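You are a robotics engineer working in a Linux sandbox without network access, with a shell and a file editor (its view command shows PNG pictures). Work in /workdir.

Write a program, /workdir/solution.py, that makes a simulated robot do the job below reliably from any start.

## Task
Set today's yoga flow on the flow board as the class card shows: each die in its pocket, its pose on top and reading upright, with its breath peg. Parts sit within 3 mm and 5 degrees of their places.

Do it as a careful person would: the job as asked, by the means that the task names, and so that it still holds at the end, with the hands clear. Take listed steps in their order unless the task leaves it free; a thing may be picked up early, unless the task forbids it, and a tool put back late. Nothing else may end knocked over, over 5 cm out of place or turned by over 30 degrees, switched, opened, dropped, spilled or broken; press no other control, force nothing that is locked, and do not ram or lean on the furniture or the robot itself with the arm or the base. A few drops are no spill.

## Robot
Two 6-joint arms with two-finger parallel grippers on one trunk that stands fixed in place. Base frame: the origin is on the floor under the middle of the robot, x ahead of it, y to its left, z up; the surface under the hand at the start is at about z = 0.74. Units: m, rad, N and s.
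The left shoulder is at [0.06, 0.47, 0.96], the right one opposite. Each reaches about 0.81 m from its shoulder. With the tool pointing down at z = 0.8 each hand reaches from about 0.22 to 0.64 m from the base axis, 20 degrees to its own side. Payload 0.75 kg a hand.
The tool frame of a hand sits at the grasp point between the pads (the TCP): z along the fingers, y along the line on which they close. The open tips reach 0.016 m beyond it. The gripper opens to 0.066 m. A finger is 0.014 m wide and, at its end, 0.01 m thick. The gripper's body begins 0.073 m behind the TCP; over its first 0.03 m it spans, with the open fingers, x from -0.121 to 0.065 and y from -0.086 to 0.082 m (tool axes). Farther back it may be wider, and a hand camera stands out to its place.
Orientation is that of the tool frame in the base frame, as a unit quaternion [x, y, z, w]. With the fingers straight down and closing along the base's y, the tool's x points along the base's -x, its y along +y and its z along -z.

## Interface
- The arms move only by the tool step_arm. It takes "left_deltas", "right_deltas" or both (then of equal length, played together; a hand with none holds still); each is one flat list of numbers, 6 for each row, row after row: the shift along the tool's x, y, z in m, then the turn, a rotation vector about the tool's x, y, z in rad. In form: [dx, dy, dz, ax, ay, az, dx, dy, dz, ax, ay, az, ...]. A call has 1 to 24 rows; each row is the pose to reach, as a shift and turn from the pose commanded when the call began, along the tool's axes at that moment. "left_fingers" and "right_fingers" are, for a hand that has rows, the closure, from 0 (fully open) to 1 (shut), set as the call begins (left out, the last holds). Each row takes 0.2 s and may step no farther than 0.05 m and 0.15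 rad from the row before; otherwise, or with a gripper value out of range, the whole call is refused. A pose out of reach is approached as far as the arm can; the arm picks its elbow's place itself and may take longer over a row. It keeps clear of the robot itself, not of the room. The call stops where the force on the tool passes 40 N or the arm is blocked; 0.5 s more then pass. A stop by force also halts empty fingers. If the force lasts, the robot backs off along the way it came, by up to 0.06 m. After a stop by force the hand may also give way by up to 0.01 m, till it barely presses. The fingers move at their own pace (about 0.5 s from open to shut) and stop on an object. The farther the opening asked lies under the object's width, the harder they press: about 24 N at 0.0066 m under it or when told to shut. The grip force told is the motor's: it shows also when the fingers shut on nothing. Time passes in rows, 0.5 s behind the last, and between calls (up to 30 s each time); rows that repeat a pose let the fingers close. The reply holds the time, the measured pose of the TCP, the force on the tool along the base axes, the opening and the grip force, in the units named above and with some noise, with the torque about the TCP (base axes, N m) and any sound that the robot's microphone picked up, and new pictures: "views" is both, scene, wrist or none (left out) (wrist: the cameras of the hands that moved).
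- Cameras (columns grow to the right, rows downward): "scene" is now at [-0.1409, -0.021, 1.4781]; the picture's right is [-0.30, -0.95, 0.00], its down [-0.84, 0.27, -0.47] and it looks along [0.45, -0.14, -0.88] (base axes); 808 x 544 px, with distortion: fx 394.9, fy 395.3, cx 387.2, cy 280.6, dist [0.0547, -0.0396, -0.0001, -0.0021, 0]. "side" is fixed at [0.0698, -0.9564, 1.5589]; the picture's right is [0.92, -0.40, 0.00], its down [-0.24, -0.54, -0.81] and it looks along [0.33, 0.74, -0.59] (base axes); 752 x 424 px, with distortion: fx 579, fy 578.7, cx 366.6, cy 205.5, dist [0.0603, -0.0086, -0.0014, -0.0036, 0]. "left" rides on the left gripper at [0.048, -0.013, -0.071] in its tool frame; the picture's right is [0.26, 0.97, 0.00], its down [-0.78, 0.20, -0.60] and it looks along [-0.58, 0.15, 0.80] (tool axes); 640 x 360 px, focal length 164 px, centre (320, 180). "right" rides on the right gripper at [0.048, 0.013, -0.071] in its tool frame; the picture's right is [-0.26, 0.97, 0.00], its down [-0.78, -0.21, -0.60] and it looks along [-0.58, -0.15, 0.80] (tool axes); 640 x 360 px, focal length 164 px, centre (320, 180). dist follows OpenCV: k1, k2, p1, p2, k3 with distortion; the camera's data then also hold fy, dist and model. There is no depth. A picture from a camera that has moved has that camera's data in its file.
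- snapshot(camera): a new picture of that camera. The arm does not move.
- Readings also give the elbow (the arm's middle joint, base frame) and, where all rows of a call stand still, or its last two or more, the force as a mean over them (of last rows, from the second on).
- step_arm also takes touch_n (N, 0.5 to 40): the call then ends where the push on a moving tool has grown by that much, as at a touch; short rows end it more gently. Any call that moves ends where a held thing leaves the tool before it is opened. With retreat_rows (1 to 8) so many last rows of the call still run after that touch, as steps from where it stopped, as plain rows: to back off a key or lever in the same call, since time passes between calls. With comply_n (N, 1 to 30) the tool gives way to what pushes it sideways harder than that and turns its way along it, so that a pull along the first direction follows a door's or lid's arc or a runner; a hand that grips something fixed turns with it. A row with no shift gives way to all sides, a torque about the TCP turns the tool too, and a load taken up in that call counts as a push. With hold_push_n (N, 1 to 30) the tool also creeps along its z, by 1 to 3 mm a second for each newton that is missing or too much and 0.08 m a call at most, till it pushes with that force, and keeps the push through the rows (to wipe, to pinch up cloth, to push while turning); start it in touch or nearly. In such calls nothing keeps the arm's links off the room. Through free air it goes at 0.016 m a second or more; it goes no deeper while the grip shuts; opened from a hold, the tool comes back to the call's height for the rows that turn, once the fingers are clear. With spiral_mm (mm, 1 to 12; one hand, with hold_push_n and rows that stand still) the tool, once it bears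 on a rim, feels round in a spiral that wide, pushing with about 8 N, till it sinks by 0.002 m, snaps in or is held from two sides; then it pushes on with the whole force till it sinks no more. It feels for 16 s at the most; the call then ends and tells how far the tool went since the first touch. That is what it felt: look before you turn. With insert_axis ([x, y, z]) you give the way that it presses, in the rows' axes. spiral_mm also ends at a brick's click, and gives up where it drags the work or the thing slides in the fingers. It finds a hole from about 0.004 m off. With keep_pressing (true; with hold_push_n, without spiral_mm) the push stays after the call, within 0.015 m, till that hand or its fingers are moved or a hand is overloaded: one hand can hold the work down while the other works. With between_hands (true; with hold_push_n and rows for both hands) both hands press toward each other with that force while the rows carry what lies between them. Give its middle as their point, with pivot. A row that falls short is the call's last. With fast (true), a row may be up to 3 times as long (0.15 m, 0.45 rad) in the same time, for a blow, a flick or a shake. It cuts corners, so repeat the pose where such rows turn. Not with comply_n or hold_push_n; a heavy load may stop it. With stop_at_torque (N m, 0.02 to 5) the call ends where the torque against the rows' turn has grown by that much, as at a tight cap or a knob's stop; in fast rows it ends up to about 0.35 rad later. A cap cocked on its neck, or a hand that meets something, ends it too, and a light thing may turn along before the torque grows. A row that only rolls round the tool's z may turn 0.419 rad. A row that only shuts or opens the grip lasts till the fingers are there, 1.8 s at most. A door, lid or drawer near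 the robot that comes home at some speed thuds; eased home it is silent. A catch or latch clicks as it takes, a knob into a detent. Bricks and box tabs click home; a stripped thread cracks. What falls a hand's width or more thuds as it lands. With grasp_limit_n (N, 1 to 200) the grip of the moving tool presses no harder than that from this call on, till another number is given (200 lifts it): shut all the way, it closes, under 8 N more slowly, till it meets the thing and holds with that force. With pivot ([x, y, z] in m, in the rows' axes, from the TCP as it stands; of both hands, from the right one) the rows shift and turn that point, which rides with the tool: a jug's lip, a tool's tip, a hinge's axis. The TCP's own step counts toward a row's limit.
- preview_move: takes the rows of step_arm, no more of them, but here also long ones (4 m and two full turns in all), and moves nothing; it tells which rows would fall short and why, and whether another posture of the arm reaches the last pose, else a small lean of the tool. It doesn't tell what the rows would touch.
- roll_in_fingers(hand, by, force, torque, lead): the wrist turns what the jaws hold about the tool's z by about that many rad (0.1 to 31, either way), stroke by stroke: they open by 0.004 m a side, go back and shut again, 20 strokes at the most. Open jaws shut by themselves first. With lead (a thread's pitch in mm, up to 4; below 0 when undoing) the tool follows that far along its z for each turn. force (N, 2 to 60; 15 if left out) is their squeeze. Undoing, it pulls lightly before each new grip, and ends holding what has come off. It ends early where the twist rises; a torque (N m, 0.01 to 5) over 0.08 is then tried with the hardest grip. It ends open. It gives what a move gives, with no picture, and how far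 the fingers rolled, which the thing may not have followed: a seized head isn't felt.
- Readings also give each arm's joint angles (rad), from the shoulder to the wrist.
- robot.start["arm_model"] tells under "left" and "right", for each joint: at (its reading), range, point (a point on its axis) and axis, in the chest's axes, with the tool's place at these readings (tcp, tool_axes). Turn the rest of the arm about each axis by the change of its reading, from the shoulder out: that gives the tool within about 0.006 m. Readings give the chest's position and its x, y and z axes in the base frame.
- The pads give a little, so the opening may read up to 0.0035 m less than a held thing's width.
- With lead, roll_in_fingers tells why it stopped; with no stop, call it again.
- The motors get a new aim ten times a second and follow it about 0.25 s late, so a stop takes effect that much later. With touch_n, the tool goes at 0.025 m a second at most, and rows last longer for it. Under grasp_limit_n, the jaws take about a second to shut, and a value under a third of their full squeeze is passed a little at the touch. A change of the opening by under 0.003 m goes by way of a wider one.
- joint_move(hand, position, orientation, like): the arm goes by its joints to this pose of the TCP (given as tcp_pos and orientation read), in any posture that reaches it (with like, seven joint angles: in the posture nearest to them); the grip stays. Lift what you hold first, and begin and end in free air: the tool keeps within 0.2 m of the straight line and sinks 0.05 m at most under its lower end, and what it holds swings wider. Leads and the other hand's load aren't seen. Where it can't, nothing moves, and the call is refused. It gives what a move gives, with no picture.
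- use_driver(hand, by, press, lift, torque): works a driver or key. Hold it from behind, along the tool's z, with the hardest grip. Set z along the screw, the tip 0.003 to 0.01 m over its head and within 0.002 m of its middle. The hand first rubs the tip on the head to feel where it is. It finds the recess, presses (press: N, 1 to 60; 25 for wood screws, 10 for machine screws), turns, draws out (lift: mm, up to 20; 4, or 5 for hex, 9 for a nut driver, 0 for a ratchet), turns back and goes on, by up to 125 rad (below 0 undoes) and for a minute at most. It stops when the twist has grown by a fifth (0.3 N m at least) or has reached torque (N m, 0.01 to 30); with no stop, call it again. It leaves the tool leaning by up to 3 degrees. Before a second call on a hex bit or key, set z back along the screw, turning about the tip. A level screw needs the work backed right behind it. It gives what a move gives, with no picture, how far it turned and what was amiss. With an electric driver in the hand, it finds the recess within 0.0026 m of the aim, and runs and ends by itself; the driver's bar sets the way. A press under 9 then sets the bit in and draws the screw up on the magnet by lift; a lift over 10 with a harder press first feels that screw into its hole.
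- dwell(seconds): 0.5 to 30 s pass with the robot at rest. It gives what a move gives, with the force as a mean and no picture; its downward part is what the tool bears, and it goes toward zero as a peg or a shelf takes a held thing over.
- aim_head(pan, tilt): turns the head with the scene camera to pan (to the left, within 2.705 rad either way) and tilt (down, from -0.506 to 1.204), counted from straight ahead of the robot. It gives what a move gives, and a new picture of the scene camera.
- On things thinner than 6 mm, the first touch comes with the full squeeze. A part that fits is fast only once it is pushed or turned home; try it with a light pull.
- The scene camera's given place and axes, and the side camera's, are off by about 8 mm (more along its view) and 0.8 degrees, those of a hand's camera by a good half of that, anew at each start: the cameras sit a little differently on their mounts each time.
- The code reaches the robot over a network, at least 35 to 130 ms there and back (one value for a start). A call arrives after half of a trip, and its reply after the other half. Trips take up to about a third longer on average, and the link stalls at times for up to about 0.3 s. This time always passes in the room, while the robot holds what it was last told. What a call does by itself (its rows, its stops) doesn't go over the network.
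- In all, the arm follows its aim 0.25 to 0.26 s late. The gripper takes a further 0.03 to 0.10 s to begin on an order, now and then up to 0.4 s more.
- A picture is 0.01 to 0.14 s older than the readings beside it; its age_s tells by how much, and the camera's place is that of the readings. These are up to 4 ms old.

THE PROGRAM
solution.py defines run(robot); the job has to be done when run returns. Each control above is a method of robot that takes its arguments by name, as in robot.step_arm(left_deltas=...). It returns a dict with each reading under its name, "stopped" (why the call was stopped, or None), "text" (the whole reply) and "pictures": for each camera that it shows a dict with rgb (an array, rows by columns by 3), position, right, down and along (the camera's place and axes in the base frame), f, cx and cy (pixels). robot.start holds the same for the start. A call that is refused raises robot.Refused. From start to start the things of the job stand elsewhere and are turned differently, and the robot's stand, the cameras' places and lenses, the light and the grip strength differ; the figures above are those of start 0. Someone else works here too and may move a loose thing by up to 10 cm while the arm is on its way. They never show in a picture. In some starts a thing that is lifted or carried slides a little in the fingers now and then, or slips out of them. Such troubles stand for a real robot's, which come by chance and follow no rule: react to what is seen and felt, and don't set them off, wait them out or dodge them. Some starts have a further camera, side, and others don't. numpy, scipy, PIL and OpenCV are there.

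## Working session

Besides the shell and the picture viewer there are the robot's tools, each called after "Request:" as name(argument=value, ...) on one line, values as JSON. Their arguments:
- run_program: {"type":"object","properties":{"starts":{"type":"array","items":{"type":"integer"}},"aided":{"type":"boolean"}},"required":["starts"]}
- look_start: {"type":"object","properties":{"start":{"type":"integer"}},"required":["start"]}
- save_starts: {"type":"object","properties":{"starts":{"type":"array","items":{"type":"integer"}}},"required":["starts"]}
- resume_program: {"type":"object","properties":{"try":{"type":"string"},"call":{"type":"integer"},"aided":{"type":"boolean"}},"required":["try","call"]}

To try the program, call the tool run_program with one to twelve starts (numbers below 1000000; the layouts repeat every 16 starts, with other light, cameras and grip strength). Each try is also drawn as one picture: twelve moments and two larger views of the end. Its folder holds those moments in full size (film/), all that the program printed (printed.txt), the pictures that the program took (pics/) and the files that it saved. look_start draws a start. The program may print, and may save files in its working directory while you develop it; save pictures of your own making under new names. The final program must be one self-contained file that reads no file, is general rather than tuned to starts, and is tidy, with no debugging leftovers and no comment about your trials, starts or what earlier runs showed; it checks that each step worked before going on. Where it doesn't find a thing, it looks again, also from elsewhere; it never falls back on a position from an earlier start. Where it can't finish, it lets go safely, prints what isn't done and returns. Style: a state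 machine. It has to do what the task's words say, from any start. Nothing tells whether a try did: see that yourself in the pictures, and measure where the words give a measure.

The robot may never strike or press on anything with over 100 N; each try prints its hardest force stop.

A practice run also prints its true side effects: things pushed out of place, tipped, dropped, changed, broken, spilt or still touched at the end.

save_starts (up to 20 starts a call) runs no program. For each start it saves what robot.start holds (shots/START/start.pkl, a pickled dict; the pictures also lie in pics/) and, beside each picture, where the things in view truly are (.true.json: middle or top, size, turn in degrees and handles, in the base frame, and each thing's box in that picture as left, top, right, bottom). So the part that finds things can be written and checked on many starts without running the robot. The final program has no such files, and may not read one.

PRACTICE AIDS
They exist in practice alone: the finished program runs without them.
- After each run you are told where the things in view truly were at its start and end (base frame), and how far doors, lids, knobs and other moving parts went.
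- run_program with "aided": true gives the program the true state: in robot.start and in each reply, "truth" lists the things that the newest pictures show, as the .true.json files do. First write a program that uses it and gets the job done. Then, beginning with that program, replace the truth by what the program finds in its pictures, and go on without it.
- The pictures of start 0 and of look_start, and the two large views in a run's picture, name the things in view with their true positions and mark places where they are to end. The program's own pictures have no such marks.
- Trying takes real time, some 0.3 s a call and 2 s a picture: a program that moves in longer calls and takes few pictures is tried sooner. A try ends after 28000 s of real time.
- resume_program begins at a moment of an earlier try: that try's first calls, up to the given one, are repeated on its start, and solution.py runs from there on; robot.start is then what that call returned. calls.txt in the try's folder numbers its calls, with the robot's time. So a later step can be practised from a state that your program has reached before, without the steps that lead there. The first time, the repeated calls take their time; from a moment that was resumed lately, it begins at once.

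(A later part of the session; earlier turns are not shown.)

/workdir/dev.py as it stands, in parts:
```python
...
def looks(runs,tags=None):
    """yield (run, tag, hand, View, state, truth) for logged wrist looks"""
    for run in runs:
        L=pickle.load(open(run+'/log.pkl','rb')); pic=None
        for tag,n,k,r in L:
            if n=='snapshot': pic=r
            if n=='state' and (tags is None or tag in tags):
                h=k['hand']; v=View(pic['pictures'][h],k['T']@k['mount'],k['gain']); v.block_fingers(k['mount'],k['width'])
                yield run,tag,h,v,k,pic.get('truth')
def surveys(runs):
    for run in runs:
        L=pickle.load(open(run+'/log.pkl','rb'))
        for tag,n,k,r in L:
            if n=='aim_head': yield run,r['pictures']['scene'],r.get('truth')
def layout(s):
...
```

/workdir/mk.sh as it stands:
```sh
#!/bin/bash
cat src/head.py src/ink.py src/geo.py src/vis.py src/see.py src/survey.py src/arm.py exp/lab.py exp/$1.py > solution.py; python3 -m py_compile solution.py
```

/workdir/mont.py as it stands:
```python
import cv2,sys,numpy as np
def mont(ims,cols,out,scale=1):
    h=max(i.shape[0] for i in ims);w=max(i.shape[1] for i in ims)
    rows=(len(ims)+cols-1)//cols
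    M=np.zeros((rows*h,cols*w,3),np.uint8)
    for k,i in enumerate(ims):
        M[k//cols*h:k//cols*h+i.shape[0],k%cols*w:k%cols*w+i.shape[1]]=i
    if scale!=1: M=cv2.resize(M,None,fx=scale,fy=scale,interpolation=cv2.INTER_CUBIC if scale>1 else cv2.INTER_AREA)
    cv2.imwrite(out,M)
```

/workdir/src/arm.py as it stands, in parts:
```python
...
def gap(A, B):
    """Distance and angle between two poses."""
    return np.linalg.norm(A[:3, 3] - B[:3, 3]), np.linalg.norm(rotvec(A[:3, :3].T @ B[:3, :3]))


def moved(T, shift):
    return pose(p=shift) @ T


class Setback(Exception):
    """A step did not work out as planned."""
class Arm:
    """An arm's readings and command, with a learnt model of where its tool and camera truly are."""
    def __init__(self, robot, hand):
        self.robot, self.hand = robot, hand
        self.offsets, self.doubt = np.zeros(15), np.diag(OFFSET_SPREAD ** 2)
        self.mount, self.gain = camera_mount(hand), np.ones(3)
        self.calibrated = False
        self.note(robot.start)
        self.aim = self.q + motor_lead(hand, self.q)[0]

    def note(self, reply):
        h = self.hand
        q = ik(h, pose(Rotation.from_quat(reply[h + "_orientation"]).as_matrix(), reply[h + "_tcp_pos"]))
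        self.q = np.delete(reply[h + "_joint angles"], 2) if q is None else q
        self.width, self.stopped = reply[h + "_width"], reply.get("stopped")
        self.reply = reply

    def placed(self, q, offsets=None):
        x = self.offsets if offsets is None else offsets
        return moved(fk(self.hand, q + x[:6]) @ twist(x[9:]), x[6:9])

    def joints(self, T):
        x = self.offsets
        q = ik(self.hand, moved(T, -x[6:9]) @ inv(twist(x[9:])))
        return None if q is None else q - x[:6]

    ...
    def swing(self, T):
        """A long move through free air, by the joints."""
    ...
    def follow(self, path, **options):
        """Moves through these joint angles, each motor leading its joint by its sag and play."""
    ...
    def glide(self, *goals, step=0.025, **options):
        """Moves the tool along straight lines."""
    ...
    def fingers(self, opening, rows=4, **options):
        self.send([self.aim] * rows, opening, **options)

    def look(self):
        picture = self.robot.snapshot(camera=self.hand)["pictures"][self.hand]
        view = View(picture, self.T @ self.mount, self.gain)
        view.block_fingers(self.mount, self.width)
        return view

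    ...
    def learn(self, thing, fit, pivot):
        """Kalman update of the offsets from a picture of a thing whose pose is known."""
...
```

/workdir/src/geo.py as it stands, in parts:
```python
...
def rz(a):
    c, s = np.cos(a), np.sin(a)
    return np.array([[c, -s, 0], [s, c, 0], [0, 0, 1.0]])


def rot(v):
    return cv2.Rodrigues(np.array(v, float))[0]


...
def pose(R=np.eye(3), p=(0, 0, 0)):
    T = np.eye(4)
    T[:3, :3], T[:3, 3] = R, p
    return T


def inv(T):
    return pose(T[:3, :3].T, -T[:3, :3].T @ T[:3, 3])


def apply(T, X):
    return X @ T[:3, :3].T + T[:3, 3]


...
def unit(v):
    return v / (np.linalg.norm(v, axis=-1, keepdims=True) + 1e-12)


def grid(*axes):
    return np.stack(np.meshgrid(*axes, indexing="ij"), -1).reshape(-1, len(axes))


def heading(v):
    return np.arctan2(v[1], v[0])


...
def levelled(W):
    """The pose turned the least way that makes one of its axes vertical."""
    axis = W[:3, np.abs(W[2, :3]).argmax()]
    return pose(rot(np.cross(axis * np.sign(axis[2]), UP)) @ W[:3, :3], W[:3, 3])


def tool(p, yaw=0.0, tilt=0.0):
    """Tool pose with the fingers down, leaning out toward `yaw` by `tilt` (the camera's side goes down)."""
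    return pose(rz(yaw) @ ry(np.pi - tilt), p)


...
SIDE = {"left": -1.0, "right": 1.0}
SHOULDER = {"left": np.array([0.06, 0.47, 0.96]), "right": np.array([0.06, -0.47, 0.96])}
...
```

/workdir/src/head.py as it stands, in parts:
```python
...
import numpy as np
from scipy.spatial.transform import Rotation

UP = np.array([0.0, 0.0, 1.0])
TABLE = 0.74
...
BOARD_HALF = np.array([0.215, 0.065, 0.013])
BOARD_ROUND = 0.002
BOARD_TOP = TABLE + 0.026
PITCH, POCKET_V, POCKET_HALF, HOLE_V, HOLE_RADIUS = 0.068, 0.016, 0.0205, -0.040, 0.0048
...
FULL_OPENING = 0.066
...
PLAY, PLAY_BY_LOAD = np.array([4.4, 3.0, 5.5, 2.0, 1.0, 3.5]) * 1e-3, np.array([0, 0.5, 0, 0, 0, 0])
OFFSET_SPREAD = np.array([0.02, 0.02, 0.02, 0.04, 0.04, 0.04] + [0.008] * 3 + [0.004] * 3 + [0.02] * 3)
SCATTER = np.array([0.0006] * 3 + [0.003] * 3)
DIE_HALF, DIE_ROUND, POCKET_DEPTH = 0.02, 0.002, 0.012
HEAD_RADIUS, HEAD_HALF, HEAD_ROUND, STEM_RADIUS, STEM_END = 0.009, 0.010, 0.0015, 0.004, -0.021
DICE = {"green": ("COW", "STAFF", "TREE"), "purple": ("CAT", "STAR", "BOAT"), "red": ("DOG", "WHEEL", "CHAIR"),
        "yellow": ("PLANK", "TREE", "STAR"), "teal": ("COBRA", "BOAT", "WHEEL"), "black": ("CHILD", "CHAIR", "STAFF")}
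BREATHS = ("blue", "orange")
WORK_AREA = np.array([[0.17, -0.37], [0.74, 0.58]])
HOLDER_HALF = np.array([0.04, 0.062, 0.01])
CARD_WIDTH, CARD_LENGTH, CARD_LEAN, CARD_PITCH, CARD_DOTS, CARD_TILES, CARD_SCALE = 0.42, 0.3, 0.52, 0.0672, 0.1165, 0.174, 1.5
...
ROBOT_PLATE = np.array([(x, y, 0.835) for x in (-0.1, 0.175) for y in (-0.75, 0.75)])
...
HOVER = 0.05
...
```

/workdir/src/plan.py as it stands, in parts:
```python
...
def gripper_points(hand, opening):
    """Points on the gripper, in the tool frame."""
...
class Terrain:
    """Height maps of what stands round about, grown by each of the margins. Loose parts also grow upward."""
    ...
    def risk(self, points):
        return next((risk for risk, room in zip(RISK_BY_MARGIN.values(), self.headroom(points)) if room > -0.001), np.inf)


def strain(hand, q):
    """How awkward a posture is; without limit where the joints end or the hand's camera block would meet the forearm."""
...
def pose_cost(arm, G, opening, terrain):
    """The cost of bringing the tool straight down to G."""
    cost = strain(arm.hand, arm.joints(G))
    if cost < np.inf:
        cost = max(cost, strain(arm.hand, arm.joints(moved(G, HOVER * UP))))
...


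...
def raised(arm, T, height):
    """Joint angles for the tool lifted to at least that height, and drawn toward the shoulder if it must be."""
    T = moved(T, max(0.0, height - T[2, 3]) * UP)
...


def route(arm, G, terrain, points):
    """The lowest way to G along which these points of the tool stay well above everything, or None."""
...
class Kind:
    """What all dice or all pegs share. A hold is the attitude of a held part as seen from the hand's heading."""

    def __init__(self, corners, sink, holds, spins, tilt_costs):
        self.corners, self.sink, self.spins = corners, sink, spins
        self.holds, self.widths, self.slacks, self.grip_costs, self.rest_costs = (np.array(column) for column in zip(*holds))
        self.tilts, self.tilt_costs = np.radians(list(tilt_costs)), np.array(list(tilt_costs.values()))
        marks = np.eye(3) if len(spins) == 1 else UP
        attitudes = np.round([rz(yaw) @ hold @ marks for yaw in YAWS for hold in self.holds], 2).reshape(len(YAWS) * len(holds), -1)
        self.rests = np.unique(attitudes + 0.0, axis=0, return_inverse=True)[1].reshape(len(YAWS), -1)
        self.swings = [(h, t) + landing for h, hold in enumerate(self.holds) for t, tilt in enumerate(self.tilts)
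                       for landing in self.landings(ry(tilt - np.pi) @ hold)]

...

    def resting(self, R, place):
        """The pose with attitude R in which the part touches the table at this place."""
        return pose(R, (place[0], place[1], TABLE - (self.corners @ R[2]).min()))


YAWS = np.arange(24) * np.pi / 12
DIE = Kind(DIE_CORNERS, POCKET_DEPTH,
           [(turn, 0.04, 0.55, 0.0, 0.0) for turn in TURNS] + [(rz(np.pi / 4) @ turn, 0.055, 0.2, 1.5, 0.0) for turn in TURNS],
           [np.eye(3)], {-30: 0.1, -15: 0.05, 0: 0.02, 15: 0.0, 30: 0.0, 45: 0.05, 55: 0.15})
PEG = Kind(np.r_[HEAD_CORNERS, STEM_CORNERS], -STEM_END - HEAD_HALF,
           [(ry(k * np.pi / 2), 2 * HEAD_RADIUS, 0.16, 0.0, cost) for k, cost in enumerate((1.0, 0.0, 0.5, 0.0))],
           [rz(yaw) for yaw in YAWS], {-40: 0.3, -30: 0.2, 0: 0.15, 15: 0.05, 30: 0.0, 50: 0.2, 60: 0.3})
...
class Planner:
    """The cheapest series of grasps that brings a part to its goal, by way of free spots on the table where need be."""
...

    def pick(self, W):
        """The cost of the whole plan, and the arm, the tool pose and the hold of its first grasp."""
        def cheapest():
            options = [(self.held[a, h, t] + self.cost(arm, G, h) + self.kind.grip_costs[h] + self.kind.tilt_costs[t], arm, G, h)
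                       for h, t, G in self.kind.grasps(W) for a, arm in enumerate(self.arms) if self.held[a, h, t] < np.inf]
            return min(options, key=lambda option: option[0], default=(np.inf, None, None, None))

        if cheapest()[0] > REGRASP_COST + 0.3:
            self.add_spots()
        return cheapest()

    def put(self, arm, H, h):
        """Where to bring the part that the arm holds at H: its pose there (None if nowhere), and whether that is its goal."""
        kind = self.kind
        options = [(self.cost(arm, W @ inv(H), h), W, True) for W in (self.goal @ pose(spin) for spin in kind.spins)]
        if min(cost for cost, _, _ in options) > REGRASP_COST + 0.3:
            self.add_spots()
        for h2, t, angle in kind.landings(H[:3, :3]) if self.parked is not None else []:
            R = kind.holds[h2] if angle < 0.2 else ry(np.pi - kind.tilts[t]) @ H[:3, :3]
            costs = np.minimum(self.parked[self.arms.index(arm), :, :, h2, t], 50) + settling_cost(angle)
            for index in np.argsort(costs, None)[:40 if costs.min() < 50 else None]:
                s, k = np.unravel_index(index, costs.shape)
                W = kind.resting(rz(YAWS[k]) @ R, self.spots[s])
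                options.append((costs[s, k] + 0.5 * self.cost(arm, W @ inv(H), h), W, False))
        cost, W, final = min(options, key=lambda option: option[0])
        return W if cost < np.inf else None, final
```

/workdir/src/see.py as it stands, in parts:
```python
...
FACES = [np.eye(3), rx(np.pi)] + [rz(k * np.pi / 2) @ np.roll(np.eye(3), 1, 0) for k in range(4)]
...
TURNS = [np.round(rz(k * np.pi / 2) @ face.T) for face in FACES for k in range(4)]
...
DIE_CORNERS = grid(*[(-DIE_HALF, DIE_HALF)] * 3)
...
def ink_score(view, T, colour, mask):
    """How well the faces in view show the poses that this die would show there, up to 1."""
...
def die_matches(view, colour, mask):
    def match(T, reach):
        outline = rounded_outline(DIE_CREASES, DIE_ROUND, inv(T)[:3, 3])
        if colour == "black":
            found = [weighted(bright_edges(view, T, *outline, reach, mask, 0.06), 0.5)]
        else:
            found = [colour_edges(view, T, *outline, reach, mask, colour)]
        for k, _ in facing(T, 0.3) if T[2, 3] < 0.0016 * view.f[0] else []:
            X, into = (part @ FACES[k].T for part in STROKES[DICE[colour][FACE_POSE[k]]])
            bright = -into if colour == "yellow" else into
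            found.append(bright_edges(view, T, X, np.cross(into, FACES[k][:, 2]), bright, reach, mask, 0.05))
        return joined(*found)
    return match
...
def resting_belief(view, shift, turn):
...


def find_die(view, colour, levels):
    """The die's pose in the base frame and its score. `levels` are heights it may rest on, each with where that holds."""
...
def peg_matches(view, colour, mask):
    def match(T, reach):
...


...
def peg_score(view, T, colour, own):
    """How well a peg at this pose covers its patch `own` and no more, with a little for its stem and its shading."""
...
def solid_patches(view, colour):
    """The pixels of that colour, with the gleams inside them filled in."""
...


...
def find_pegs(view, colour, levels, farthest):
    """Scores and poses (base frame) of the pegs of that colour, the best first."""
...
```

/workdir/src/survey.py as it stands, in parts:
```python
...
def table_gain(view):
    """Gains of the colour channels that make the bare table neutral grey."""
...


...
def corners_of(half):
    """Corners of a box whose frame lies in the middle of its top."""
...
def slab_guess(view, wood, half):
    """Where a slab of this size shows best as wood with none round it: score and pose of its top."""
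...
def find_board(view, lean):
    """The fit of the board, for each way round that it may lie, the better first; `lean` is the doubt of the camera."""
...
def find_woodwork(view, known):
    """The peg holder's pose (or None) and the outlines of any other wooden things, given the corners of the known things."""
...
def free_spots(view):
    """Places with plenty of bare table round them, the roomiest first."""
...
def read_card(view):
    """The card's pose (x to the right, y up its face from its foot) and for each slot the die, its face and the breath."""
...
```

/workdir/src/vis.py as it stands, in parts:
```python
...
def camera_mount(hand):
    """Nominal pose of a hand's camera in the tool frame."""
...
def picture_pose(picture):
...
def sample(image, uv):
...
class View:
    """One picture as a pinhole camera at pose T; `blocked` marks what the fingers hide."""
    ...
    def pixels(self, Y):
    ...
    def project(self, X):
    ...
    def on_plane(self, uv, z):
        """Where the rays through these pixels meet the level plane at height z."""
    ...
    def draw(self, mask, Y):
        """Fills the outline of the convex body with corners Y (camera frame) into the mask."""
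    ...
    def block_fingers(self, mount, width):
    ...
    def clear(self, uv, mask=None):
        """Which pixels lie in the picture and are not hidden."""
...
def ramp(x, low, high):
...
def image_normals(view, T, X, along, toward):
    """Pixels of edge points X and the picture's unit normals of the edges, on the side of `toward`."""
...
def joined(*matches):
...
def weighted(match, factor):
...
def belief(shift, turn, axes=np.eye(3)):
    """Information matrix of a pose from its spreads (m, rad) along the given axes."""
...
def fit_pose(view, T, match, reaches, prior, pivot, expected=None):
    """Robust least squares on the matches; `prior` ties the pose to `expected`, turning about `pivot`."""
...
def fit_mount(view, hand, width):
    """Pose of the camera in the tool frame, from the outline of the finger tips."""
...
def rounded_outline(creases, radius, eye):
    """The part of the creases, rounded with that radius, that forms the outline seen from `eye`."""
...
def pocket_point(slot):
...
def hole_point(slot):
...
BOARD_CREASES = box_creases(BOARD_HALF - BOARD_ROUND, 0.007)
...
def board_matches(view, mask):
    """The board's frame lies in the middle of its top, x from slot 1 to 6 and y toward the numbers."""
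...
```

```bash
cd /workdir && python3 - <<'E'
s=open('src/head.py').read()
s=s.replace("from scipy.spatial.transform import Rotation","from scipy.optimize import linear_sum_assignment\nfrom scipy.spatial.transform import Rotation")
s=s.replace("[0.008] * 3 + [0.004] * 3","[0.012] * 3 + [0.004] * 3")
s+='''HEAD_AIMS = [(0.1, 0.9), (-0.2, 0.8), (0.4, 1.0)]
PARK = {"left": (0.27, 0.55, 1.06), "right": (0.27, -0.55, 1.06)}
CALIBRATION = [(0.05, 0.14, 0.0, 15), (0.15, 0.1, 0.7, 35), (-0.05, 0.1, -0.6, -10), (0.1, 0.12, -0.9, 30), (0.0, 0.09, 0.8, 0),
               (0.2, 0.11, 0.0, -5), (0.12, 0.15, 0.3, 40), (-0.1, 0.13, 0.0, 30)]
HOPS, TRIES, MAX_STEPS = 14, 12, 900
'''
open('src/head.py','w').write(s)

s=open('src/see.py').read()
s+='''

# ---------------------------------------------------------------- things seen again

def refit(view, T, match, prior, shakes):
    """The fit from near pose T; if that is poor, the best of the fits from T shaken in these ways."""
    def fit_from(start):
        return fit_pose(view, start, match, (9, 6, 4, 3, 2, 2), prior, T[:3, 3], T)

    fit = fit_from(T)
    if fit.support < 0.7:
        fit = max([fit] + [fit_from(pose(rot(x[3:]) @ T[:3, :3], T[:3, 3] + x[:3])) for x in shakes], key=lambda fit: fit.count)
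    return fit


def sight_die(view, T, colour, prior, shakes):
    """Score and pose (camera frame) of a die that is believed to be near T."""
    fit = refit(view, T, die_matches(view, colour, view.blocked), prior, shakes)
    score, k = max((ink_score(view, fit.T @ pose(turn), colour, view.blocked) - 0.04 * (k > 0), k) for k, turn in enumerate(TURNS))
    if k > 0:
        fit = refit(view, fit.T @ pose(TURNS[k]), die_matches(view, colour, view.blocked), prior, [])
    return score * ramp(fit.support, 0.2, 0.6), fit.T


def sight_peg(view, T, colour, prior, shakes):
    fit = refit(view, T, peg_matches(view, colour, view.blocked), prior, shakes)
    return peg_score(view, fit.T, colour, solid_patches(view, colour)) * ramp(fit.support, 0.2, 0.6), fit.T


def set_board_matches(view, dice, others):
    """Matches of the board and of the dice in its pockets; `others` are corners (base frame) of what hides some of it."""
    def hidden_by(bodies, mask):
        mask = mask.copy()
        for corners in bodies:
            view.draw(mask, corners)
        return cv2.dilate(mask, np.ones((3, 3), np.uint8))

    behind_others = hidden_by([apply(inv(view.T), corners) for corners in others], view.blocked)

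    def match(T, reach):
        found = [board_matches(view, hidden_by([apply(T @ P, DIE_CORNERS) for _, P in dice], behind_others))(T, reach)]
        for colour, P in dice:
            X, uv, n, w = die_matches(view, colour, behind_others)(T @ P, reach)
            found.append((apply(P, X), uv, n, 0.15 * w))
        return joined(*(weighted(part, 1.0) for part in map(tuple, found)))
    return match


def likely_turns(view, T, pivot, span):
    """The board's pose turned about the pivot in the ways that best put wood inside its outline and none outside."""
    X, along, outward = rounded_outline(BOARD_CREASES, BOARD_ROUND, inv(T)[:3, 3])
    _, n, ahead = image_normals(view, T, X, along, outward)
    wood = cv2.GaussianBlur(view.colour("wood"), (0, 0), 2)

    def score(T):
        uv = view.pixels(apply(T, X))
        return ((sample(wood, uv - 5 * n) - sample(wood, uv + 5 * n)) * (ahead & view.clear(uv))).sum()

    turned = [pose(p=pivot) @ pose(rot(w)) @ pose(p=-pivot) @ T for w in grid(*[np.linspace(-span, span, 7)] * 3)]
    return sorted(turned, key=score)[-5:]
'''
s=s.replace("        return joined(*(weighted(part, 1.0) for part in map(tuple, found)))","        return joined(*found)")
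open('src/see.py','w').write(s)
E
python3 -c "
from dev import *
print(TURNS[0])"
cat > src/job.py <<'E'


# ---------------------------------------------------------------- the job

class State(enum.Enum):
    READ, SURVEY, SEARCH, CHOOSE, APPROACH, GRASP, CARRY, SET_DOWN, INSERT, CHECK, RECOVER, FINISH, DONE = range(13)


class Part:
    """A loose die or peg and its pose, as last seen."""

    def __init__(self, kind, colour, W):
        self.kind, self.colour, self.W = kind, colour, W

    @property
    def corners(self):
        return apply(self.W, self.kind.corners)


class Place:
    """A pocket or a hole, with the part that belongs there and that part's pose P on the board."""

    def __init__(self, kind, colour, P, name):
        self.kind, self.colour, self.P, self.name = kind, colour, P, name
        self.filled, self.tries = False, 0

    def seat(self, board, W):
        """The pose in this place that is nearest to W: a peg may keep its spin."""
        goal = board @ self.P
        if self.kind is PEG:
            spin = goal[:3, :3].T @ W[:3, :3]
            goal = goal @ pose(rz(np.arctan2(spin[1, 0] - spin[0, 1], spin[0, 0] + spin[1, 1])))
        return goal

    def holds(self, board, W, distance, angle):
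        return np.less(gap(W, self.seat(board, W)), (distance, angle)).all()


def places_of(flow):
    pockets = [Place(DIE, colour, pose(FACES[face].T, pocket_point(slot) + (DIE_HALF - POCKET_DEPTH) * UP), f"pocket {slot + 1}")
               for slot, (colour, face, _) in enumerate(flow)]
    return pockets + [Place(PEG, breath, pose(p=hole_point(slot) + HEAD_HALF * UP), f"hole {slot + 1}")
                      for slot, (_, _, breath) in enumerate(flow)]


def card_strips(card):
    return [apply(card, grid((-CARD_WIDTH / 2, CARD_WIDTH / 2), (s, s + 0.02), (0, -0.1 * (s > 0))))
            for s in np.arange(0, CARD_LENGTH, 0.02)]


def within(frame, half):
    """A test of whether points lie over the rectangle of this size round the frame's origin."""
    return lambda points: (np.abs(apply(inv(frame), points)[..., :2]) < half).all(-1)


class Job:
    """Each state is a method that does its step, checks it, and returns the next state or raises a Setback."""

    def __init__(self, robot):
        self.robot = robot
        self.arms = [Arm(robot, hand) for hand in SIDE]
        self.lens, self.gain = np.eye(4), 1.0
        self.board = self.card = self.holder = None
        self.places, self.loose, self.woodwork, self.spots, self.shunned = [], [], [], [], []
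        self.arm = self.part = self.place = self.planner = self.G = self.H = self.hold = None
        self.searches = 0

    def run(self):
        state = State.READ
        for step in range(MAX_STEPS + 3):
            try:
                state = getattr(self, state.name.lower())()
            except (Setback, self.robot.Refused) as setback:
                print(f"{state.name}: {setback}")
                state = State.DONE if state is State.FINISH else State.RECOVER
            if state is State.DONE:
                break
            if step >= MAX_STEPS:
                state = State.FINISH
        undone = [place.name for place in self.places if not place.filled] if self.places else ["the whole flow"]
        print("Not done: " + ", ".join(undone) if undone else "The flow is set.")

    # ------------------------------------------------------------ what is known of the table

    def seated(self, kinds=(DIE, PEG)):
        return [Part(p.kind, p.colour, self.board @ p.P) for p in self.places if p.filled and p.kind in kinds]

    def terrain(self, without=None):
        fixed = [ROBOT_PLATE, apply(self.board, corners_of(BOARD_HALF))] + card_strips(self.card) + self.woodwork
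        return Terrain(fixed, [part.corners for part in self.loose + self.seated() if part is not without])

    def levels(self, kind):
        """The heights on which a part may rest, each with where that holds."""
        on_board = within(self.board, BOARD_HALF[:2] + 0.005)
        inside = within(self.board, BOARD_HALF[:2])
        area = within(pose(p=np.r_[WORK_AREA.mean(0), 0]), np.ptp(WORK_AREA, axis=0) / 2)
        levels = [(TABLE, lambda points: area(points) & ~inside(points)), (BOARD_TOP, on_board)]
        if kind is DIE:
            levels.append((BOARD_TOP - POCKET_DEPTH, within(self.board @ pose(p=(0, POCKET_V, 0)), (0.18, 0.008))))
        if self.holder is not None:
            levels.append((self.holder[2, 3], within(self.holder, HOLDER_HALF[:2])))
        return levels

    def parts_in(self, view, farthest):
        """The dice and pegs that show in the view and have not been seated."""
        filled = [part.colour for part in self.seated([DIE])]
        dice = [(colour,) + find_die(view, colour, self.levels(DIE)) for colour in DICE if colour not in filled]
        parts = [Part(DIE, colour, W) for colour, score, W in dice if score > 0.35]
        for colour in BREATHS:
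            pegs = [Part(PEG, colour, W) for _, W in find_pegs(view, colour, self.levels(PEG), farthest)
                    if all(gap(W, peg.W)[0] > 0.016 for peg in self.seated([PEG]))]
            parts += pegs[:self.wanted(colour)]
        return parts

    def wanted(self, colour):
        return sum(place.colour == colour and not place.filled for place in self.places)

    def missing(self):
        return {place.colour for place in self.places
                if sum(part.colour == place.colour for part in self.loose) < self.wanted(place.colour)}

    def fit_board(self, view, starts, prior, pivot, expected):
        dice = [(place.colour, place.P) for place in self.places if place.filled and place.kind is DIE]
        match = set_board_matches(view, dice, [part.corners for part in self.loose + self.seated([PEG])])
        return max((fit_pose(view, T, match, (9, 6, 4, 3, 2, 2), prior, pivot, expected) for T in starts), key=lambda fit: fit.count)

    def head_view(self, pan, tilt):
        picture = self.robot.aim_head(pan=pan, tilt=tilt)["pictures"]["scene"]
        if not self.places:
            self.gain = table_gain(View(picture, picture_pose(picture)))
        return View(picture, picture_pose(picture) @ self.lens, self.gain)

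    # ------------------------------------------------------------ moves and looks that the states share

    def travel(self, arm, G, opening, held=None, H=None):
        points = gripper_points(arm.hand, opening)
        if held is not None:
            points = np.r_[points, apply(H, filled(held.kind.corners, 0.008))]
        path = route(arm, G, self.terrain(held), points)
        if path is None:
            raise Setback("no free way there")
        arm.follow(path, opening=None if held else opening)

    def park(self, arm):
        G = tool(PARK[arm.hand])
        if gap(arm.T, G)[0] > 0.03:
            if arm.T[2, 3] < 1.02:
                self.travel(arm, G, FULL_OPENING)
            arm.swing(G)

    def calibrate(self, arm):
        """Learns the arm's offsets from views of the board in several postures."""
        along = self.board[:3, 0] * np.sign(self.board[1, 0]) * -SIDE[arm.hand]
        terrain, good = self.terrain(), 0
        for u, height, yaw, tilt in CALIBRATION:
            p = self.board[:3, 3] + u * along + (-0.07, 0, height)
            G = tool(p, heading(p - SHOULDER[arm.hand]) / 2 + yaw, np.radians(tilt))
            if good < 4 and pose_cost(arm, moved(G, -0.03 * UP), FULL_OPENING, terrain) < 1:
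                self.travel(arm, G, FULL_OPENING)
                view = arm.look()
                T, pivot = inv(view.T) @ self.board, inv(arm.mount)[:3, 3]
                fit = self.fit_board(view, likely_turns(view, T, pivot, 0.11) if good < 2 else [T], belief(0.012, 0.08), pivot, T)
                if fit.support > 0.6:
                    arm.learn(self.board, fit, pivot)
                    good += 1
        arm.calibrated = good >= 2
        if not arm.calibrated:
            raise Setback(f"the {arm.hand} hand does not make out the board")

    def sight(self, view, part, shift, turn, shakes=()):
        """Brings the part's pose up to date from the view, and tells whether it showed where it was believed to be."""
        score, T = part.kind.sight(view, inv(view.T) @ part.W, part.colour, belief(shift, turn), shakes)
        if score > 0.4:
            part.W = view.T @ T
        return score > 0.4

    def sight_held(self):
        """Looks at the part in the fingers, in which it may have slid."""
        arm, part = self.arm, self.part
        if abs(arm.width - part.kind.widths[self.hold]) > 0.007:
            raise Setback(f"the {part.colour} {part.kind.name} is not in the fingers")
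        view = arm.look()
        part.W = arm.T @ self.H
        axes = np.kron(np.eye(2), arm.mount[:3, :3])
        slides = grid((-0.006, 0, 0.006), [0], (-0.006, 0, 0.006), [0], (-0.3, 0, 0.3), [0]) @ axes
        if not self.sight(view, part, 0.004, 0.1, slides):
            raise Setback(f"the {part.colour} {part.kind.name} does not sit in the fingers as it should")
        self.H = inv(arm.T) @ part.W
        return view

    def sight_board(self, view, board, shift, turn):
        """The board's pose as the hand's camera has it, and the fit."""
        T = inv(view.T) @ board
        fit = self.fit_board(view, [T], belief(shift, turn), inv(self.arm.mount)[:3, 3], T)
        if fit.support < 0.4:
            raise Setback("the board does not show where it was")
        return view.T @ fit.T, fit

    def let_go(self):
        """Opens the fingers a little and lifts them off the part."""
        arm, part = self.arm, self.part
        arm.fingers(part.kind.opening(self.hold))
        self.H = None
        arm.glide(moved(arm.T, HOVER * UP), step=0.012)

    # ------------------------------------------------------------ the states

    def read(self):
        """Finds the board, which also trues up the head's camera, and reads the class card."""
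        for arm in self.arms:
            self.park(arm)
        for aim in HEAD_AIMS * 2:
            view = self.head_view(*aim)
            fits = find_board(view, 0.012)
            if fits and fits[0].support > 0.7:
                self.board = levelled(view.T @ fits[0].T)
                self.board[:3, 3] = view.on_plane(view.project(self.board[:3, 3]), BOARD_TOP)
                truly = self.board @ inv(fits[0].T)
                self.lens, view.T = self.lens @ inv(view.T) @ truly, truly
                self.card, flow = read_card(view)
                if flow:
                    self.places = places_of(flow)
                    return State.SURVEY
        print("The board or the class card was not found.")
        return State.FINISH

    def survey(self):
        """Takes stock of the table with the hands out of the way."""
        for arm in self.arms:
            self.park(arm)
        view = self.head_view(*HEAD_AIMS[0])
        self.track_board(view)
        for place in self.places:
            shown = view.project(apply(self.board, place.P[:3, 3] + place.kind.mark))
            place.filled &= bool(sample(view.colour(place.colour), shown).max() > 0.5)
        before, self.loose = self.loose, self.parts_in(view, 2.0)
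        for part in self.loose:
            for old in before:
                if old.colour == part.colour and part.kind.alike(old.W, part.W):
                    part.W = old.W
        known = [apply(self.board, corners_of(BOARD_HALF))] + [part.corners for part in self.loose + self.seated()]
        self.holder, others = find_woodwork(view, known)
        self.woodwork = [np.r_[points, points + 0.075 * UP] for points in others]
        if self.holder is not None:
            self.woodwork.append(apply(self.holder, corners_of(HOLDER_HALF)))
        self.spots = free_spots(view)
        return State.CHOOSE

    def track_board(self, view):
        T = inv(view.T) @ self.board
        starts = [T]
        for _ in range(2):
            prior = resting_belief(view, (0.02, 0.02, 0.0005), (0.002, 0.002, 0.1))
            fit = max((self.fit_board(view, [start], prior, start[:3, 3], start) for start in starts), key=lambda fit: fit.count)
            if fit.support > 0.6:
                if not np.less(gap(fit.T, T), (0.002, 0.007)).all():
                    self.board = levelled(view.T @ fit.T)
                return
            W = slab_guess(view, view.colour("wood"), BOARD_HALF)[1]
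            starts = [inv(view.T) @ W @ pose(rz(np.pi * (W[:3, 0] @ self.board[:3, 0] < 0)))]

    def search(self):
        """Looks for the missing parts with the head turned elsewhere, then with the hands' cameras from above."""
        self.searches += 1
        for view, farthest in self.search_views():
            for part in self.parts_in(view, farthest):
                if part.colour in self.missing() and all(gap(part.W, other.W)[0] > 0.018 for other in self.loose):
                    self.loose.append(part)
            if not self.missing():
                break
        return State.CHOOSE

    def search_views(self):
        for arm in self.arms:
            self.park(arm)
        for aim in HEAD_AIMS[1:]:
            yield self.head_view(*aim), 2.0
        for arm in self.arms:
            self.take_over(arm)
            for x, y in grid((0.5, 0.33), (0.3, 0.12, -0.05)) * (1, -SIDE[arm.hand]):
                G = tool((x, y, 0.93), heading((x, y, 0) - SHOULDER[arm.hand]), 0.4)
                if pose_cost(arm, G, FULL_OPENING, self.terrain()) < 1:
                    self.travel(arm, G, FULL_OPENING)
                    yield arm.look(), 0.4

    def take_over(self, arm):
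        """Makes this arm the working one."""
        self.park(next(other for other in self.arms if other is not arm))
        self.arm = arm
        if not arm.calibrated:
            self.calibrate(arm)

    def plan(self, place, part):
        """The planner for this part and place, or None while another part is in the place's way."""
        goal = self.board @ place.P
        if any(gap(other.W, goal)[0] < other.kind.radius + place.kind.radius for other in self.loose if other is not part):
            return None
        return Planner(self.arms, self.terrain(part), part.kind, goal, self.spots, self.shunned)

    def choose(self):
        """Picks the next part: dice before pegs, and of those the one that is safest to fetch."""
        for kind in (DIE, PEG):
            places = [place for place in self.places if place.kind is kind and not place.filled and place.tries < TRIES]
            parts = [part for part in self.loose if part.kind is kind]
            if kind is PEG and self.missing() & set(DICE) and self.searches < 1:
                return State.SEARCH
            planners = {(i, j): self.plan(place, part) for i, place in enumerate(places)
                        for j, part in enumerate(parts) if part.colour == place.colour}
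            costs = np.full((len(places), len(parts)), 1e3)
            for (i, j), planner in planners.items():
                if planner is not None:
                    costs[i, j] = min(planner.pick(parts[j].W)[0] + 0.3 * places[i].tries, 1e3)
            pairs = [pair for pair in zip(*linear_sum_assignment(costs)) if costs[pair] < 1e3]
            if pairs:
                i, j = min(pairs, key=lambda pair: costs[pair])
                self.place, self.part, self.planner = places[i], parts[j], planners[i, j]
                self.place.tries += 1
                return State.APPROACH
        if self.missing() and self.searches < 3:
            return State.SEARCH
        return State.FINISH

    def approach(self):
        """Brings a hand over the part and makes sure of its pose."""
        part, near = self.part, None
        for _ in range(5):
            cost, arm, G, self.hold = self.planner.pick(part.W, near)
            if cost == np.inf:
                raise Setback(f"no way to grip the {part.colour} {part.kind.name}")
            if near is not None and arm is self.arm and np.less(gap(G, self.G), (0.012, 0.25)).all():
                self.G = G
                return State.GRASP
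            if not arm.calibrated:
                self.take_over(arm)
                continue
            self.take_over(arm)
            self.G, near = G, (arm, G)
            self.travel(arm, moved(G, HOVER * UP), part.kind.opening(self.hold))
            self.locate(arm.look())
            if self.place.holds(self.board, part.W, 0.006, 0.15):
                return State.CHECK
        raise Setback(f"the {part.colour} {part.kind.name} does not keep its place")

    def locate(self, view):
        """Finds the part at rest near where it is believed to be."""
        part = self.part
        if part.kind is DIE:
            found = self.sight(view, part, 0.006, 0.1)
            if not found:
                score, W = find_die(view, part.colour, self.levels(DIE))
                found = score > 0.45 and gap(W, part.W)[0] < 0.025
                part.W = W if found else part.W
        else:
            pegs = [W for _, W in find_pegs(view, part.colour, self.levels(PEG), 0.3) if gap(W, part.W)[0] < 0.014]
            found = bool(pegs)
            part.W = pegs[0] if found else part.W
        if not found:
            raise Setback(f"the {part.colour} {part.kind.name} is not where it was")
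        if gap(part.W, levelled(part.W))[1] < 0.12:
            part.W = levelled(part.W)

    def grasp(self):
        """Lowers the hand, shuts it and lifts the part."""
        arm, part, G = self.arm, self.part, self.G
        self.shunned.append((arm.hand, G))
        arm.glide(moved(G, 0.035 * UP), G, step=0.01)
        if gap(arm.T, G)[0] > 0.007:
            raise Setback("the hand does not get down to the part")
        arm.fingers(0.0, rows=5)
        if abs(arm.width - part.kind.widths[self.hold]) > 0.005:
            raise Setback(f"the fingers missed the {part.colour} {part.kind.name}")
        self.H = inv(arm.T) @ part.W
        self.H[1, 3] = 0.0
        arm.glide(moved(arm.T, HOVER * UP), step=0.015)
        self.sight_held()
        self.shunned.pop()
        return State.CARRY

    def carry(self):
        """Takes the part to above its place, or above a free spot where it is set down to be gripped anew."""
        arm = self.arm
        for _ in range(4):
            goal, final = self.planner.put(arm, self.H, self.hold)
            if goal is None:
                raise Setback("no way to put the part down")
            self.G = goal @ inv(self.H)
            self.travel(arm, moved(self.G, HOVER * UP), self.part.kind.opening(self.hold), self.part, self.H)
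            self.view = self.sight_held()
            if np.less(gap(goal @ inv(self.H), self.G), (0.01, 0.12)).all():
                self.G = goal @ inv(self.H) if final else moved(self.G, (goal[2, 3] - (self.G @ self.H)[2, 3]) * UP)
                return State.INSERT if final else State.SET_DOWN
        raise Setback("the part keeps sliding in the fingers")

    def set_down(self):
        arm, part = self.arm, self.part
        arm.glide(moved(self.G, 0.02 * UP), self.G, step=0.008)
        W = arm.T @ self.H
        self.let_go()
        part.W = part.kind.resting(levelled(W)[:3, :3], W[:3, 3])
        self.locate(arm.look())
        self.place.tries += 0.5
        return State.APPROACH if self.place.tries < TRIES else State.SURVEY

    def insert(self):
        """Dabs the part at its place, a little elsewhere each time, until it is seen to sink in; then seats it and lets go."""
        arm, part, place = self.arm, self.part, self.place
        board, fit = self.sight_board(self.view, self.board, 0.005, 0.03)
        if gap(board @ place.P, self.board @ place.P)[0] > 0.012:
            raise Setback("the board has moved")
        inward = unit((SHOULDER[arm.hand] - part.W[:3, 3]) * (1, 1, 0))
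        bias = np.zeros(3)

        def over(height, shift):
            return moved(place.seat(board, part.W), (part.kind.sink + height) * board[:3, 2] + shift) @ inv(self.H)

        def miss():
            nonlocal board
            board, _ = self.sight_board(self.sight_held(), board, 0.002, 0.015)
            foot = (0, 0, -part.kind.foot)
            return apply(part.W @ inv(place.seat(board, part.W)), apply(board, place.P[:3, 3] + foot)) - apply(board, place.P[:3, 3] + foot)

        arm.glide(over(0.02, bias), over(0.006, bias), step=0.012)
        bias -= 0.6 * (miss() - (part.kind.sink + 0.006) * board[:3, 2])
        for hop in range(HOPS):
            shift = bias + 0.0007 * inward + 0.0005 * np.sqrt(hop) * rz(2.4 * hop)[:, 0]
            arm.glide(over(0.008, shift), over(0.004, shift), over(-0.006, shift), step=0.004)
            off = miss()
            height = off @ board[:3, 2]
            if height < part.kind.sink - 0.003:
                arm.glide(over(-part.kind.sink - 0.0005, bias), step=0.003)
                self.let_go()
                part.W = place.seat(board, part.W)
                return State.CHECK
            bias -= 0.5 * (off - height * board[:3, 2] - shift + bias)
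            arm.glide(moved(arm.T, 0.008 * UP), step=0.005)
        raise Setback(f"the part does not go into {place.name}")

    def check(self):
        """Makes sure with the hand's camera that the part sits in its place."""
        part, place = self.part, self.place
        view = self.arm.look()
        if self.sight(view, part, 0.004, 0.05):
            board, _ = self.sight_board(view, self.board, 0.005, 0.03)
            if place.holds(board, part.W, 0.0025, 0.08):
                place.filled = True
                self.loose.remove(part)
                self.searches = 0
        return State.SURVEY

    def recover(self):
        """Frees the hand after a setback; a part that it still holds is first put on the table."""
        arm = self.arm
        if arm is not None:
            if arm.stopped:
                arm.swing(moved(arm.T, 0.02 * UP))
            if self.H is not None and 0.008 < arm.width < 0.06:
                self.put_away()
            self.H = None
            arm.fingers(max(0.03, min(arm.width + 0.012, FULL_OPENING)))
            stop = raised(arm, arm.T, min(arm.T[2, 3] + HOVER, 1.06))
            if stop is not None:
                arm.glide(arm.placed(stop), step=0.012)
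        return State.SURVEY if self.places else State.FINISH

    def put_away(self):
        arm, part, H = self.arm, self.part, self.H
        self.H = None
        terrain, opening = self.terrain(part), part.kind.opening(self.hold)
        goals = [part.kind.resting(rz(yaw) @ (arm.T @ H)[:3, :3], spot) @ inv(H) for spot in self.spots for yaw in YAWS]
        cost, k = min(((pose_cost(arm, G, opening, terrain) + gap(G, arm.T)[0], k) for k, G in enumerate(goals)), default=(np.inf, 0))
        if cost < np.inf:
            arm.glide(moved(arm.T, 0.02 * UP), step=0.01)
            self.travel(arm, moved(goals[k], HOVER * UP), opening, part, H)
            arm.glide(goals[k], step=0.008)

    def finish(self):
        if self.H is not None:
            self.recover()
        for arm in self.arms:
            self.park(arm)
        return State.DONE


def run(robot):
    Job(robot).run()
E
python3 - <<'E'
s=open('/workdir/src/plan.py').read()
s=s.replace('''    def __init__(self, corners, sink, holds, spins, tilt_costs):
        self.corners, self.sink, self.spins = corners, sink, spins
''','''    def __init__(self, name, sight, corners, sink, holds, spins, tilt_costs):
        self.name, self.sight, self.corners, self.sink, self.spins = name, sight, corners, sink, spins
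        self.foot, self.radius = -corners[:, 2].min(), corners[:, 0].max()
        self.mark = grid(*[(-0.6 * self.radius, 0, 0.6 * self.radius)] * 2, [corners[:, 2].max()])
''')
s=s.replace("DIE = Kind(DIE_CORNERS,",'DIE = Kind("die", sight_die, DIE_CORNERS,').replace("PEG = Kind(np.r_",'PEG = Kind("peg", sight_peg, np.r_')
s=s.replace('''    def resting(self, R, place):''','''    def alike(self, A, B):
        """Whether two sightings may be of a part that has not moved; a die looks much the same after half a turn."""
        spins = self.spins if len(self.spins) > 1 else (np.eye(3), rz(np.pi))
        return gap(A, B)[0] < 0.008 and min(gap(A @ pose(spin), B)[1] for spin in spins) < 0.3

    def resting(self, R, place):''')
s=s.replace('''    def pick(self, W):
        """The cost of the whole plan, and the arm, the tool pose and the hold of its first grasp."""
        def cheapest():
            options = [(self.held[a, h, t] + self.cost(arm, G, h) + self.kind.grip_costs[h] + self.kind.tilt_costs[t], arm, G, h)
''','''    def pick(self, W, near=None):
        """The cost of the whole plan, and the arm, the tool pose and the hold of its first grasp, rather one `near` to hand."""
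        def first(arm, G, h, t):
            handy = near is not None and arm is near[0] and gap(G, near[1])[1] < 0.2
            return self.cost(arm, G, h) + self.kind.grip_costs[h] + self.kind.tilt_costs[t] - 0.3 * handy

        def cheapest():
            options = [(self.held[a, h, t] + first(arm, G, h, t), arm, G, h)
''')
s=s.replace("options = [(self.cost(arm, W @ inv(H), h), W, True) for W in (self.goal @ pose(spin) for spin in kind.spins)]",
"options = [(self.cost(arm, moved(W @ inv(H), 0.003 * UP), h), W, True) for W in (self.goal @ pose(spin) for spin in kind.spins)]")
open('/workdir/src/plan.py','w').write(s)
s=open('/workdir/src/arm.py').read()
s=s.replace('''        self.mount, self.gain = camera_mount(hand), np.ones(3)
        self.calibrated = False
        self.note(robot.start)
''','''        self.calibrated = False
        self.note(robot.start)
        view = View(robot.start["pictures"][hand], None)
        self.mount = fit_mount(view, hand, FULL_OPENING)[0]
        view.T = self.T @ self.mount
        view.block_fingers(self.mount, FULL_OPENING)
        self.gain = table_gain(view)
''')
open('/workdir/src/arm.py','w').write(s)
E
cat > sim.py <<'E'
# kinematic rehearsal of the planner on the saved surveys
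from dev import *
def world(run):
    L=pickle.load(open(run+'/log.pkl','rb')); s=int(run.split('start')[1])
    rep=[r for tag,n,k,r in L if n=='aim_head'][0]
    class R:
        start=pickle.load(open(f'shots/{s%16}/start.pkl','rb')); Refused=RuntimeError
        def aim_head(**k): return rep
    j=Job(R); j.park=lambda a:None
    for a in j.arms: a.q=a.joints(tool(PARK[a.hand]))
    assert j.read() is State.SURVEY; j.survey(); return j
def desc(a,G): 
    z=G[:3,2]; y=G[:3,1]; yaw=heading(np.cross(y,UP)); tilt=np.degrees(np.arctan2(z@rz(yaw)[:,0],-z[2]))
    return '%s(%d,%d)'%(a.hand[0].upper(),np.degrees(yaw),round(tilt))
if __name__=='__main__':
  for run in sorted(glob.glob(sys.argv[1]),key=lambda r:int(r.split('start')[1])%16):
    t0=time.time(); j=world(run); print('layout',int(run.split('start')[1])%16,'spots',len(j.spots),'parts',len(j.loose)); n=0
    while True:
        j.searches=9
        if j.choose() is not State.APPROACH: break
        out='  %-9s %-6s'%(j.place.name,j.part.colour); p=j.part
        for k in range(5):
            c,a,G,h=j.planner.pick(p.W)
            if a is None: out+=' NOPICK'; j.place.tries=99; break
            op=p.kind.opening(h); pts=gripper_points(a.hand,op); n+=1
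            r=route(a,moved(G,HOVER*UP),j.terrain(),pts); out+=' | %.2f %s%s r%.1f%s'%(c,desc(a,G),'D'*(h>=24),j.planner.terrain.risk(apply(G,pts)),' NOROUTE'*(r is None))
            a.q=a.joints(moved(G,HOVER*UP)); H=inv(G)@p.W; W,final=j.planner.put(a,H,h)
            if W is None: out+=' NOPUT'; j.place.tries=99; break
            G=W@inv(H); r=route(a,moved(G,HOVER*UP),j.terrain(p),np.r_[pts,apply(H,p.kind.corners)])
            out+=' > %s r%.1f s%.2f%s'%(desc(a,G),j.planner.terrain.risk(apply(G,pts)),strain(a.hand,a.joints(G)),' NOROUTE'*(r is None)); a.q=a.joints(moved(G,HOVER*UP))
            p.W=p.kind.resting(levelled(W)[:3,:3],W[:3,3])
            if final:
                j.place.filled=True; j.loose.remove(p)
                if route(a,tool(PARK[a.hand]),j.terrain(),gripper_points(a.hand,.066)) is None: out+=' NOPARK'
                a.q=a.joints(tool(PARK[a.hand])); break
            out+=' [%d]'%np.degrees(gap(W,levelled(W))[1]) if p.kind is DIE else ' [%d]'%np.degrees(np.arccos(np.clip(W[2,2],-1,1)))
        print(out)
    print('  undone',[p.name for p in j.places if not p.filled],'grasps',n,'%.0fs'%(time.time()-t0))
E
python3 sim.py 'runs/008_start16'
```

```text
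[[ 1.  0.  0.]
 [ 0.  1.  0.]
 [ 0.  0.  1.]]
layout 0 spots 9 parts 12
  pocket 2  purple | 0.03 L(-128,15) r0.0 > L(2,15) r0.0 s0.01
  pocket 4  yellow | 1.32 L(-120,0) r0.0 > L(-45,0) r0.0 s0.00 [0] | 0.26 L(-135,45) r0.0 > L(2,45) r0.0 s0.06
  pocket 6  black  | 1.61 R(-13,-15) r0.0 > R(105,55) r0.0 s0.11 [19] | 0.05 R(105,15) r0.0 > R(92,15) r0.0 s0.02
  pocket 3  red    | 1.60 R(-81,-30) r0.0 > R(105,45) r0.0 s0.06 [14] | 0.20 L(-75,-15) r0.0 > L(92,-15) r0.0 s0.07
  pocket 5  teal   | 1.83 L(-110,-15) r0.0 > L(-165,55) r0.0 s0.09 [19] | 0.28 R(105,30) r0.0 > R(92,30) r0.2 s0.05
  pocket 1  green  | 2.44 L(-55,15) r0.0 > L(0,15) r0.0 s0.02 [0] | 1.41 L(-90,-30) r0.0 > L(-165,60) r0.0 s0.09 [0] | 0.05 L(-75,0) r0.0 > L(-87,0) r0.0 s0.01
  hole 4    blue   | 0.03 R(59,30) r0.0 > R(47,30) r0.0 s0.00
  hole 5    blue   | 0.05 R(94,30) r0.0 > R(17,30) r0.0 s0.02
  hole 1    blue   | 0.08 L(-26,30) r0.0 > L(17,30) r0.0 s0.06
  hole 6    orange | 0.10 R(114,30) r0.0 > R(2,30) r0.0 s0.04
  hole 2    orange | 0.10 L(35,30) r0.0 > L(2,30) r0.0 s0.04
  hole 3    orange | 0.55 R(174,50) r0.0 > R(17,50) r0.0 s0.06
  undone [] grasps 18 64s
```

```bash
cd /workdir && (OMP_NUM_THREADS=1 python3 sim.py 'runs/008_*' > v/simA.txt 2>&1 &) ; (OMP_NUM_THREADS=1 python3 sim.py 'runs/010_*' > v/simB.txt 2>&1 &); ls runs/009_start0 runs/009_start0/pics | head -30; head -20 runs/009_start0/calls.txt | cut -c1-200; df -h /workdir | tail -1; python3 - <<'E'
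import pickle,cv2,numpy as np,glob
L=pickle.load(open('/workdir/runs/009_start0/log.pkl','rb'))
for i,(tag,n,k,r) in enumerate(L):
    if n=='snapshot': break
print(i,r.keys(),r['pictures'].keys(),{k:v for k,v in list(r['pictures'].values())[0].items() if k!='rgb'})
f=sorted(glob.glob('/workdir/runs/009_start0/pics/*.png'))
for g in f[:8]:
    im=cv2.imread(g)[...,::-1]; a=list(r['pictures'].values())[0]['rgb']
    print(g,im.shape==a.shape and np.abs(im.astype(int)-a).max())
E
```

```text
runs/009_start0:
calls.txt
film
film.png
log.pkl
pics
printed.txt
solution.py

runs/009_start0/pics:
000_left.json
000_left.png
000_right.json
000_right.png
000_scene.json
000_scene.png
000_side.json
000_side.png
003_scene.json
003_scene.png
005_left.json
005_left.png
007_left.json
007_left.png
010_left.json
010_left.png
012_left.json
012_left.png
015_left.json
015_left.png
1 2.2 s joint_move
2 4.0 s joint_move
3 5.5 s aim_head
4 7.7 s joint_move
5 7.7 s snapshot
6 9.9 s joint_move
7 9.9 s snapshot
8 12.4 s joint_move
9 12.4 s snapshot
10 14.2 s joint_move
11 14.2 s snapshot
12 15.6 s joint_move
13 16.7 s step_arm
14 16.8 s snapshot
15 18.6 s step_arm
16 18.7 s snapshot
17 20.6 s step_arm
18 20.6 s snapshot
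19 21.9 s step_arm
20 21.9 s snapshot
/dev/vda        252G  2.1G   80G   3% /
4 dict_keys(['stopped', 'text', 'taken', 'truth', 'pictures']) dict_keys(['left']) {'position': array([0.3781, 0.0793, 0.9475]), 'right': array([ 0.6514,  0.7586, -0.0137]), 'down': array([ 0.5903, -0.4954,  0.6373]), 'along': array([ 0.4768, -0.4233, -0.7705]), 'f': 163.5, 'cx': 320.0, 'cy': 180.0, 'age_s': 0.017}
/workdir/runs/009_start0/pics/000_left.png 246
/workdir/runs/009_start0/pics/000_right.png 251
/workdir/runs/009_start0/pics/000_scene.png False
/workdir/runs/009_start0/pics/000_side.png False
/workdir/runs/009_start0/pics/003_scene.png False
/workdir/runs/009_start0/pics/005_left.png 0
/workdir/runs/009_start0/pics/007_left.png 249
/workdir/runs/009_start0/pics/010_left.png 243
```

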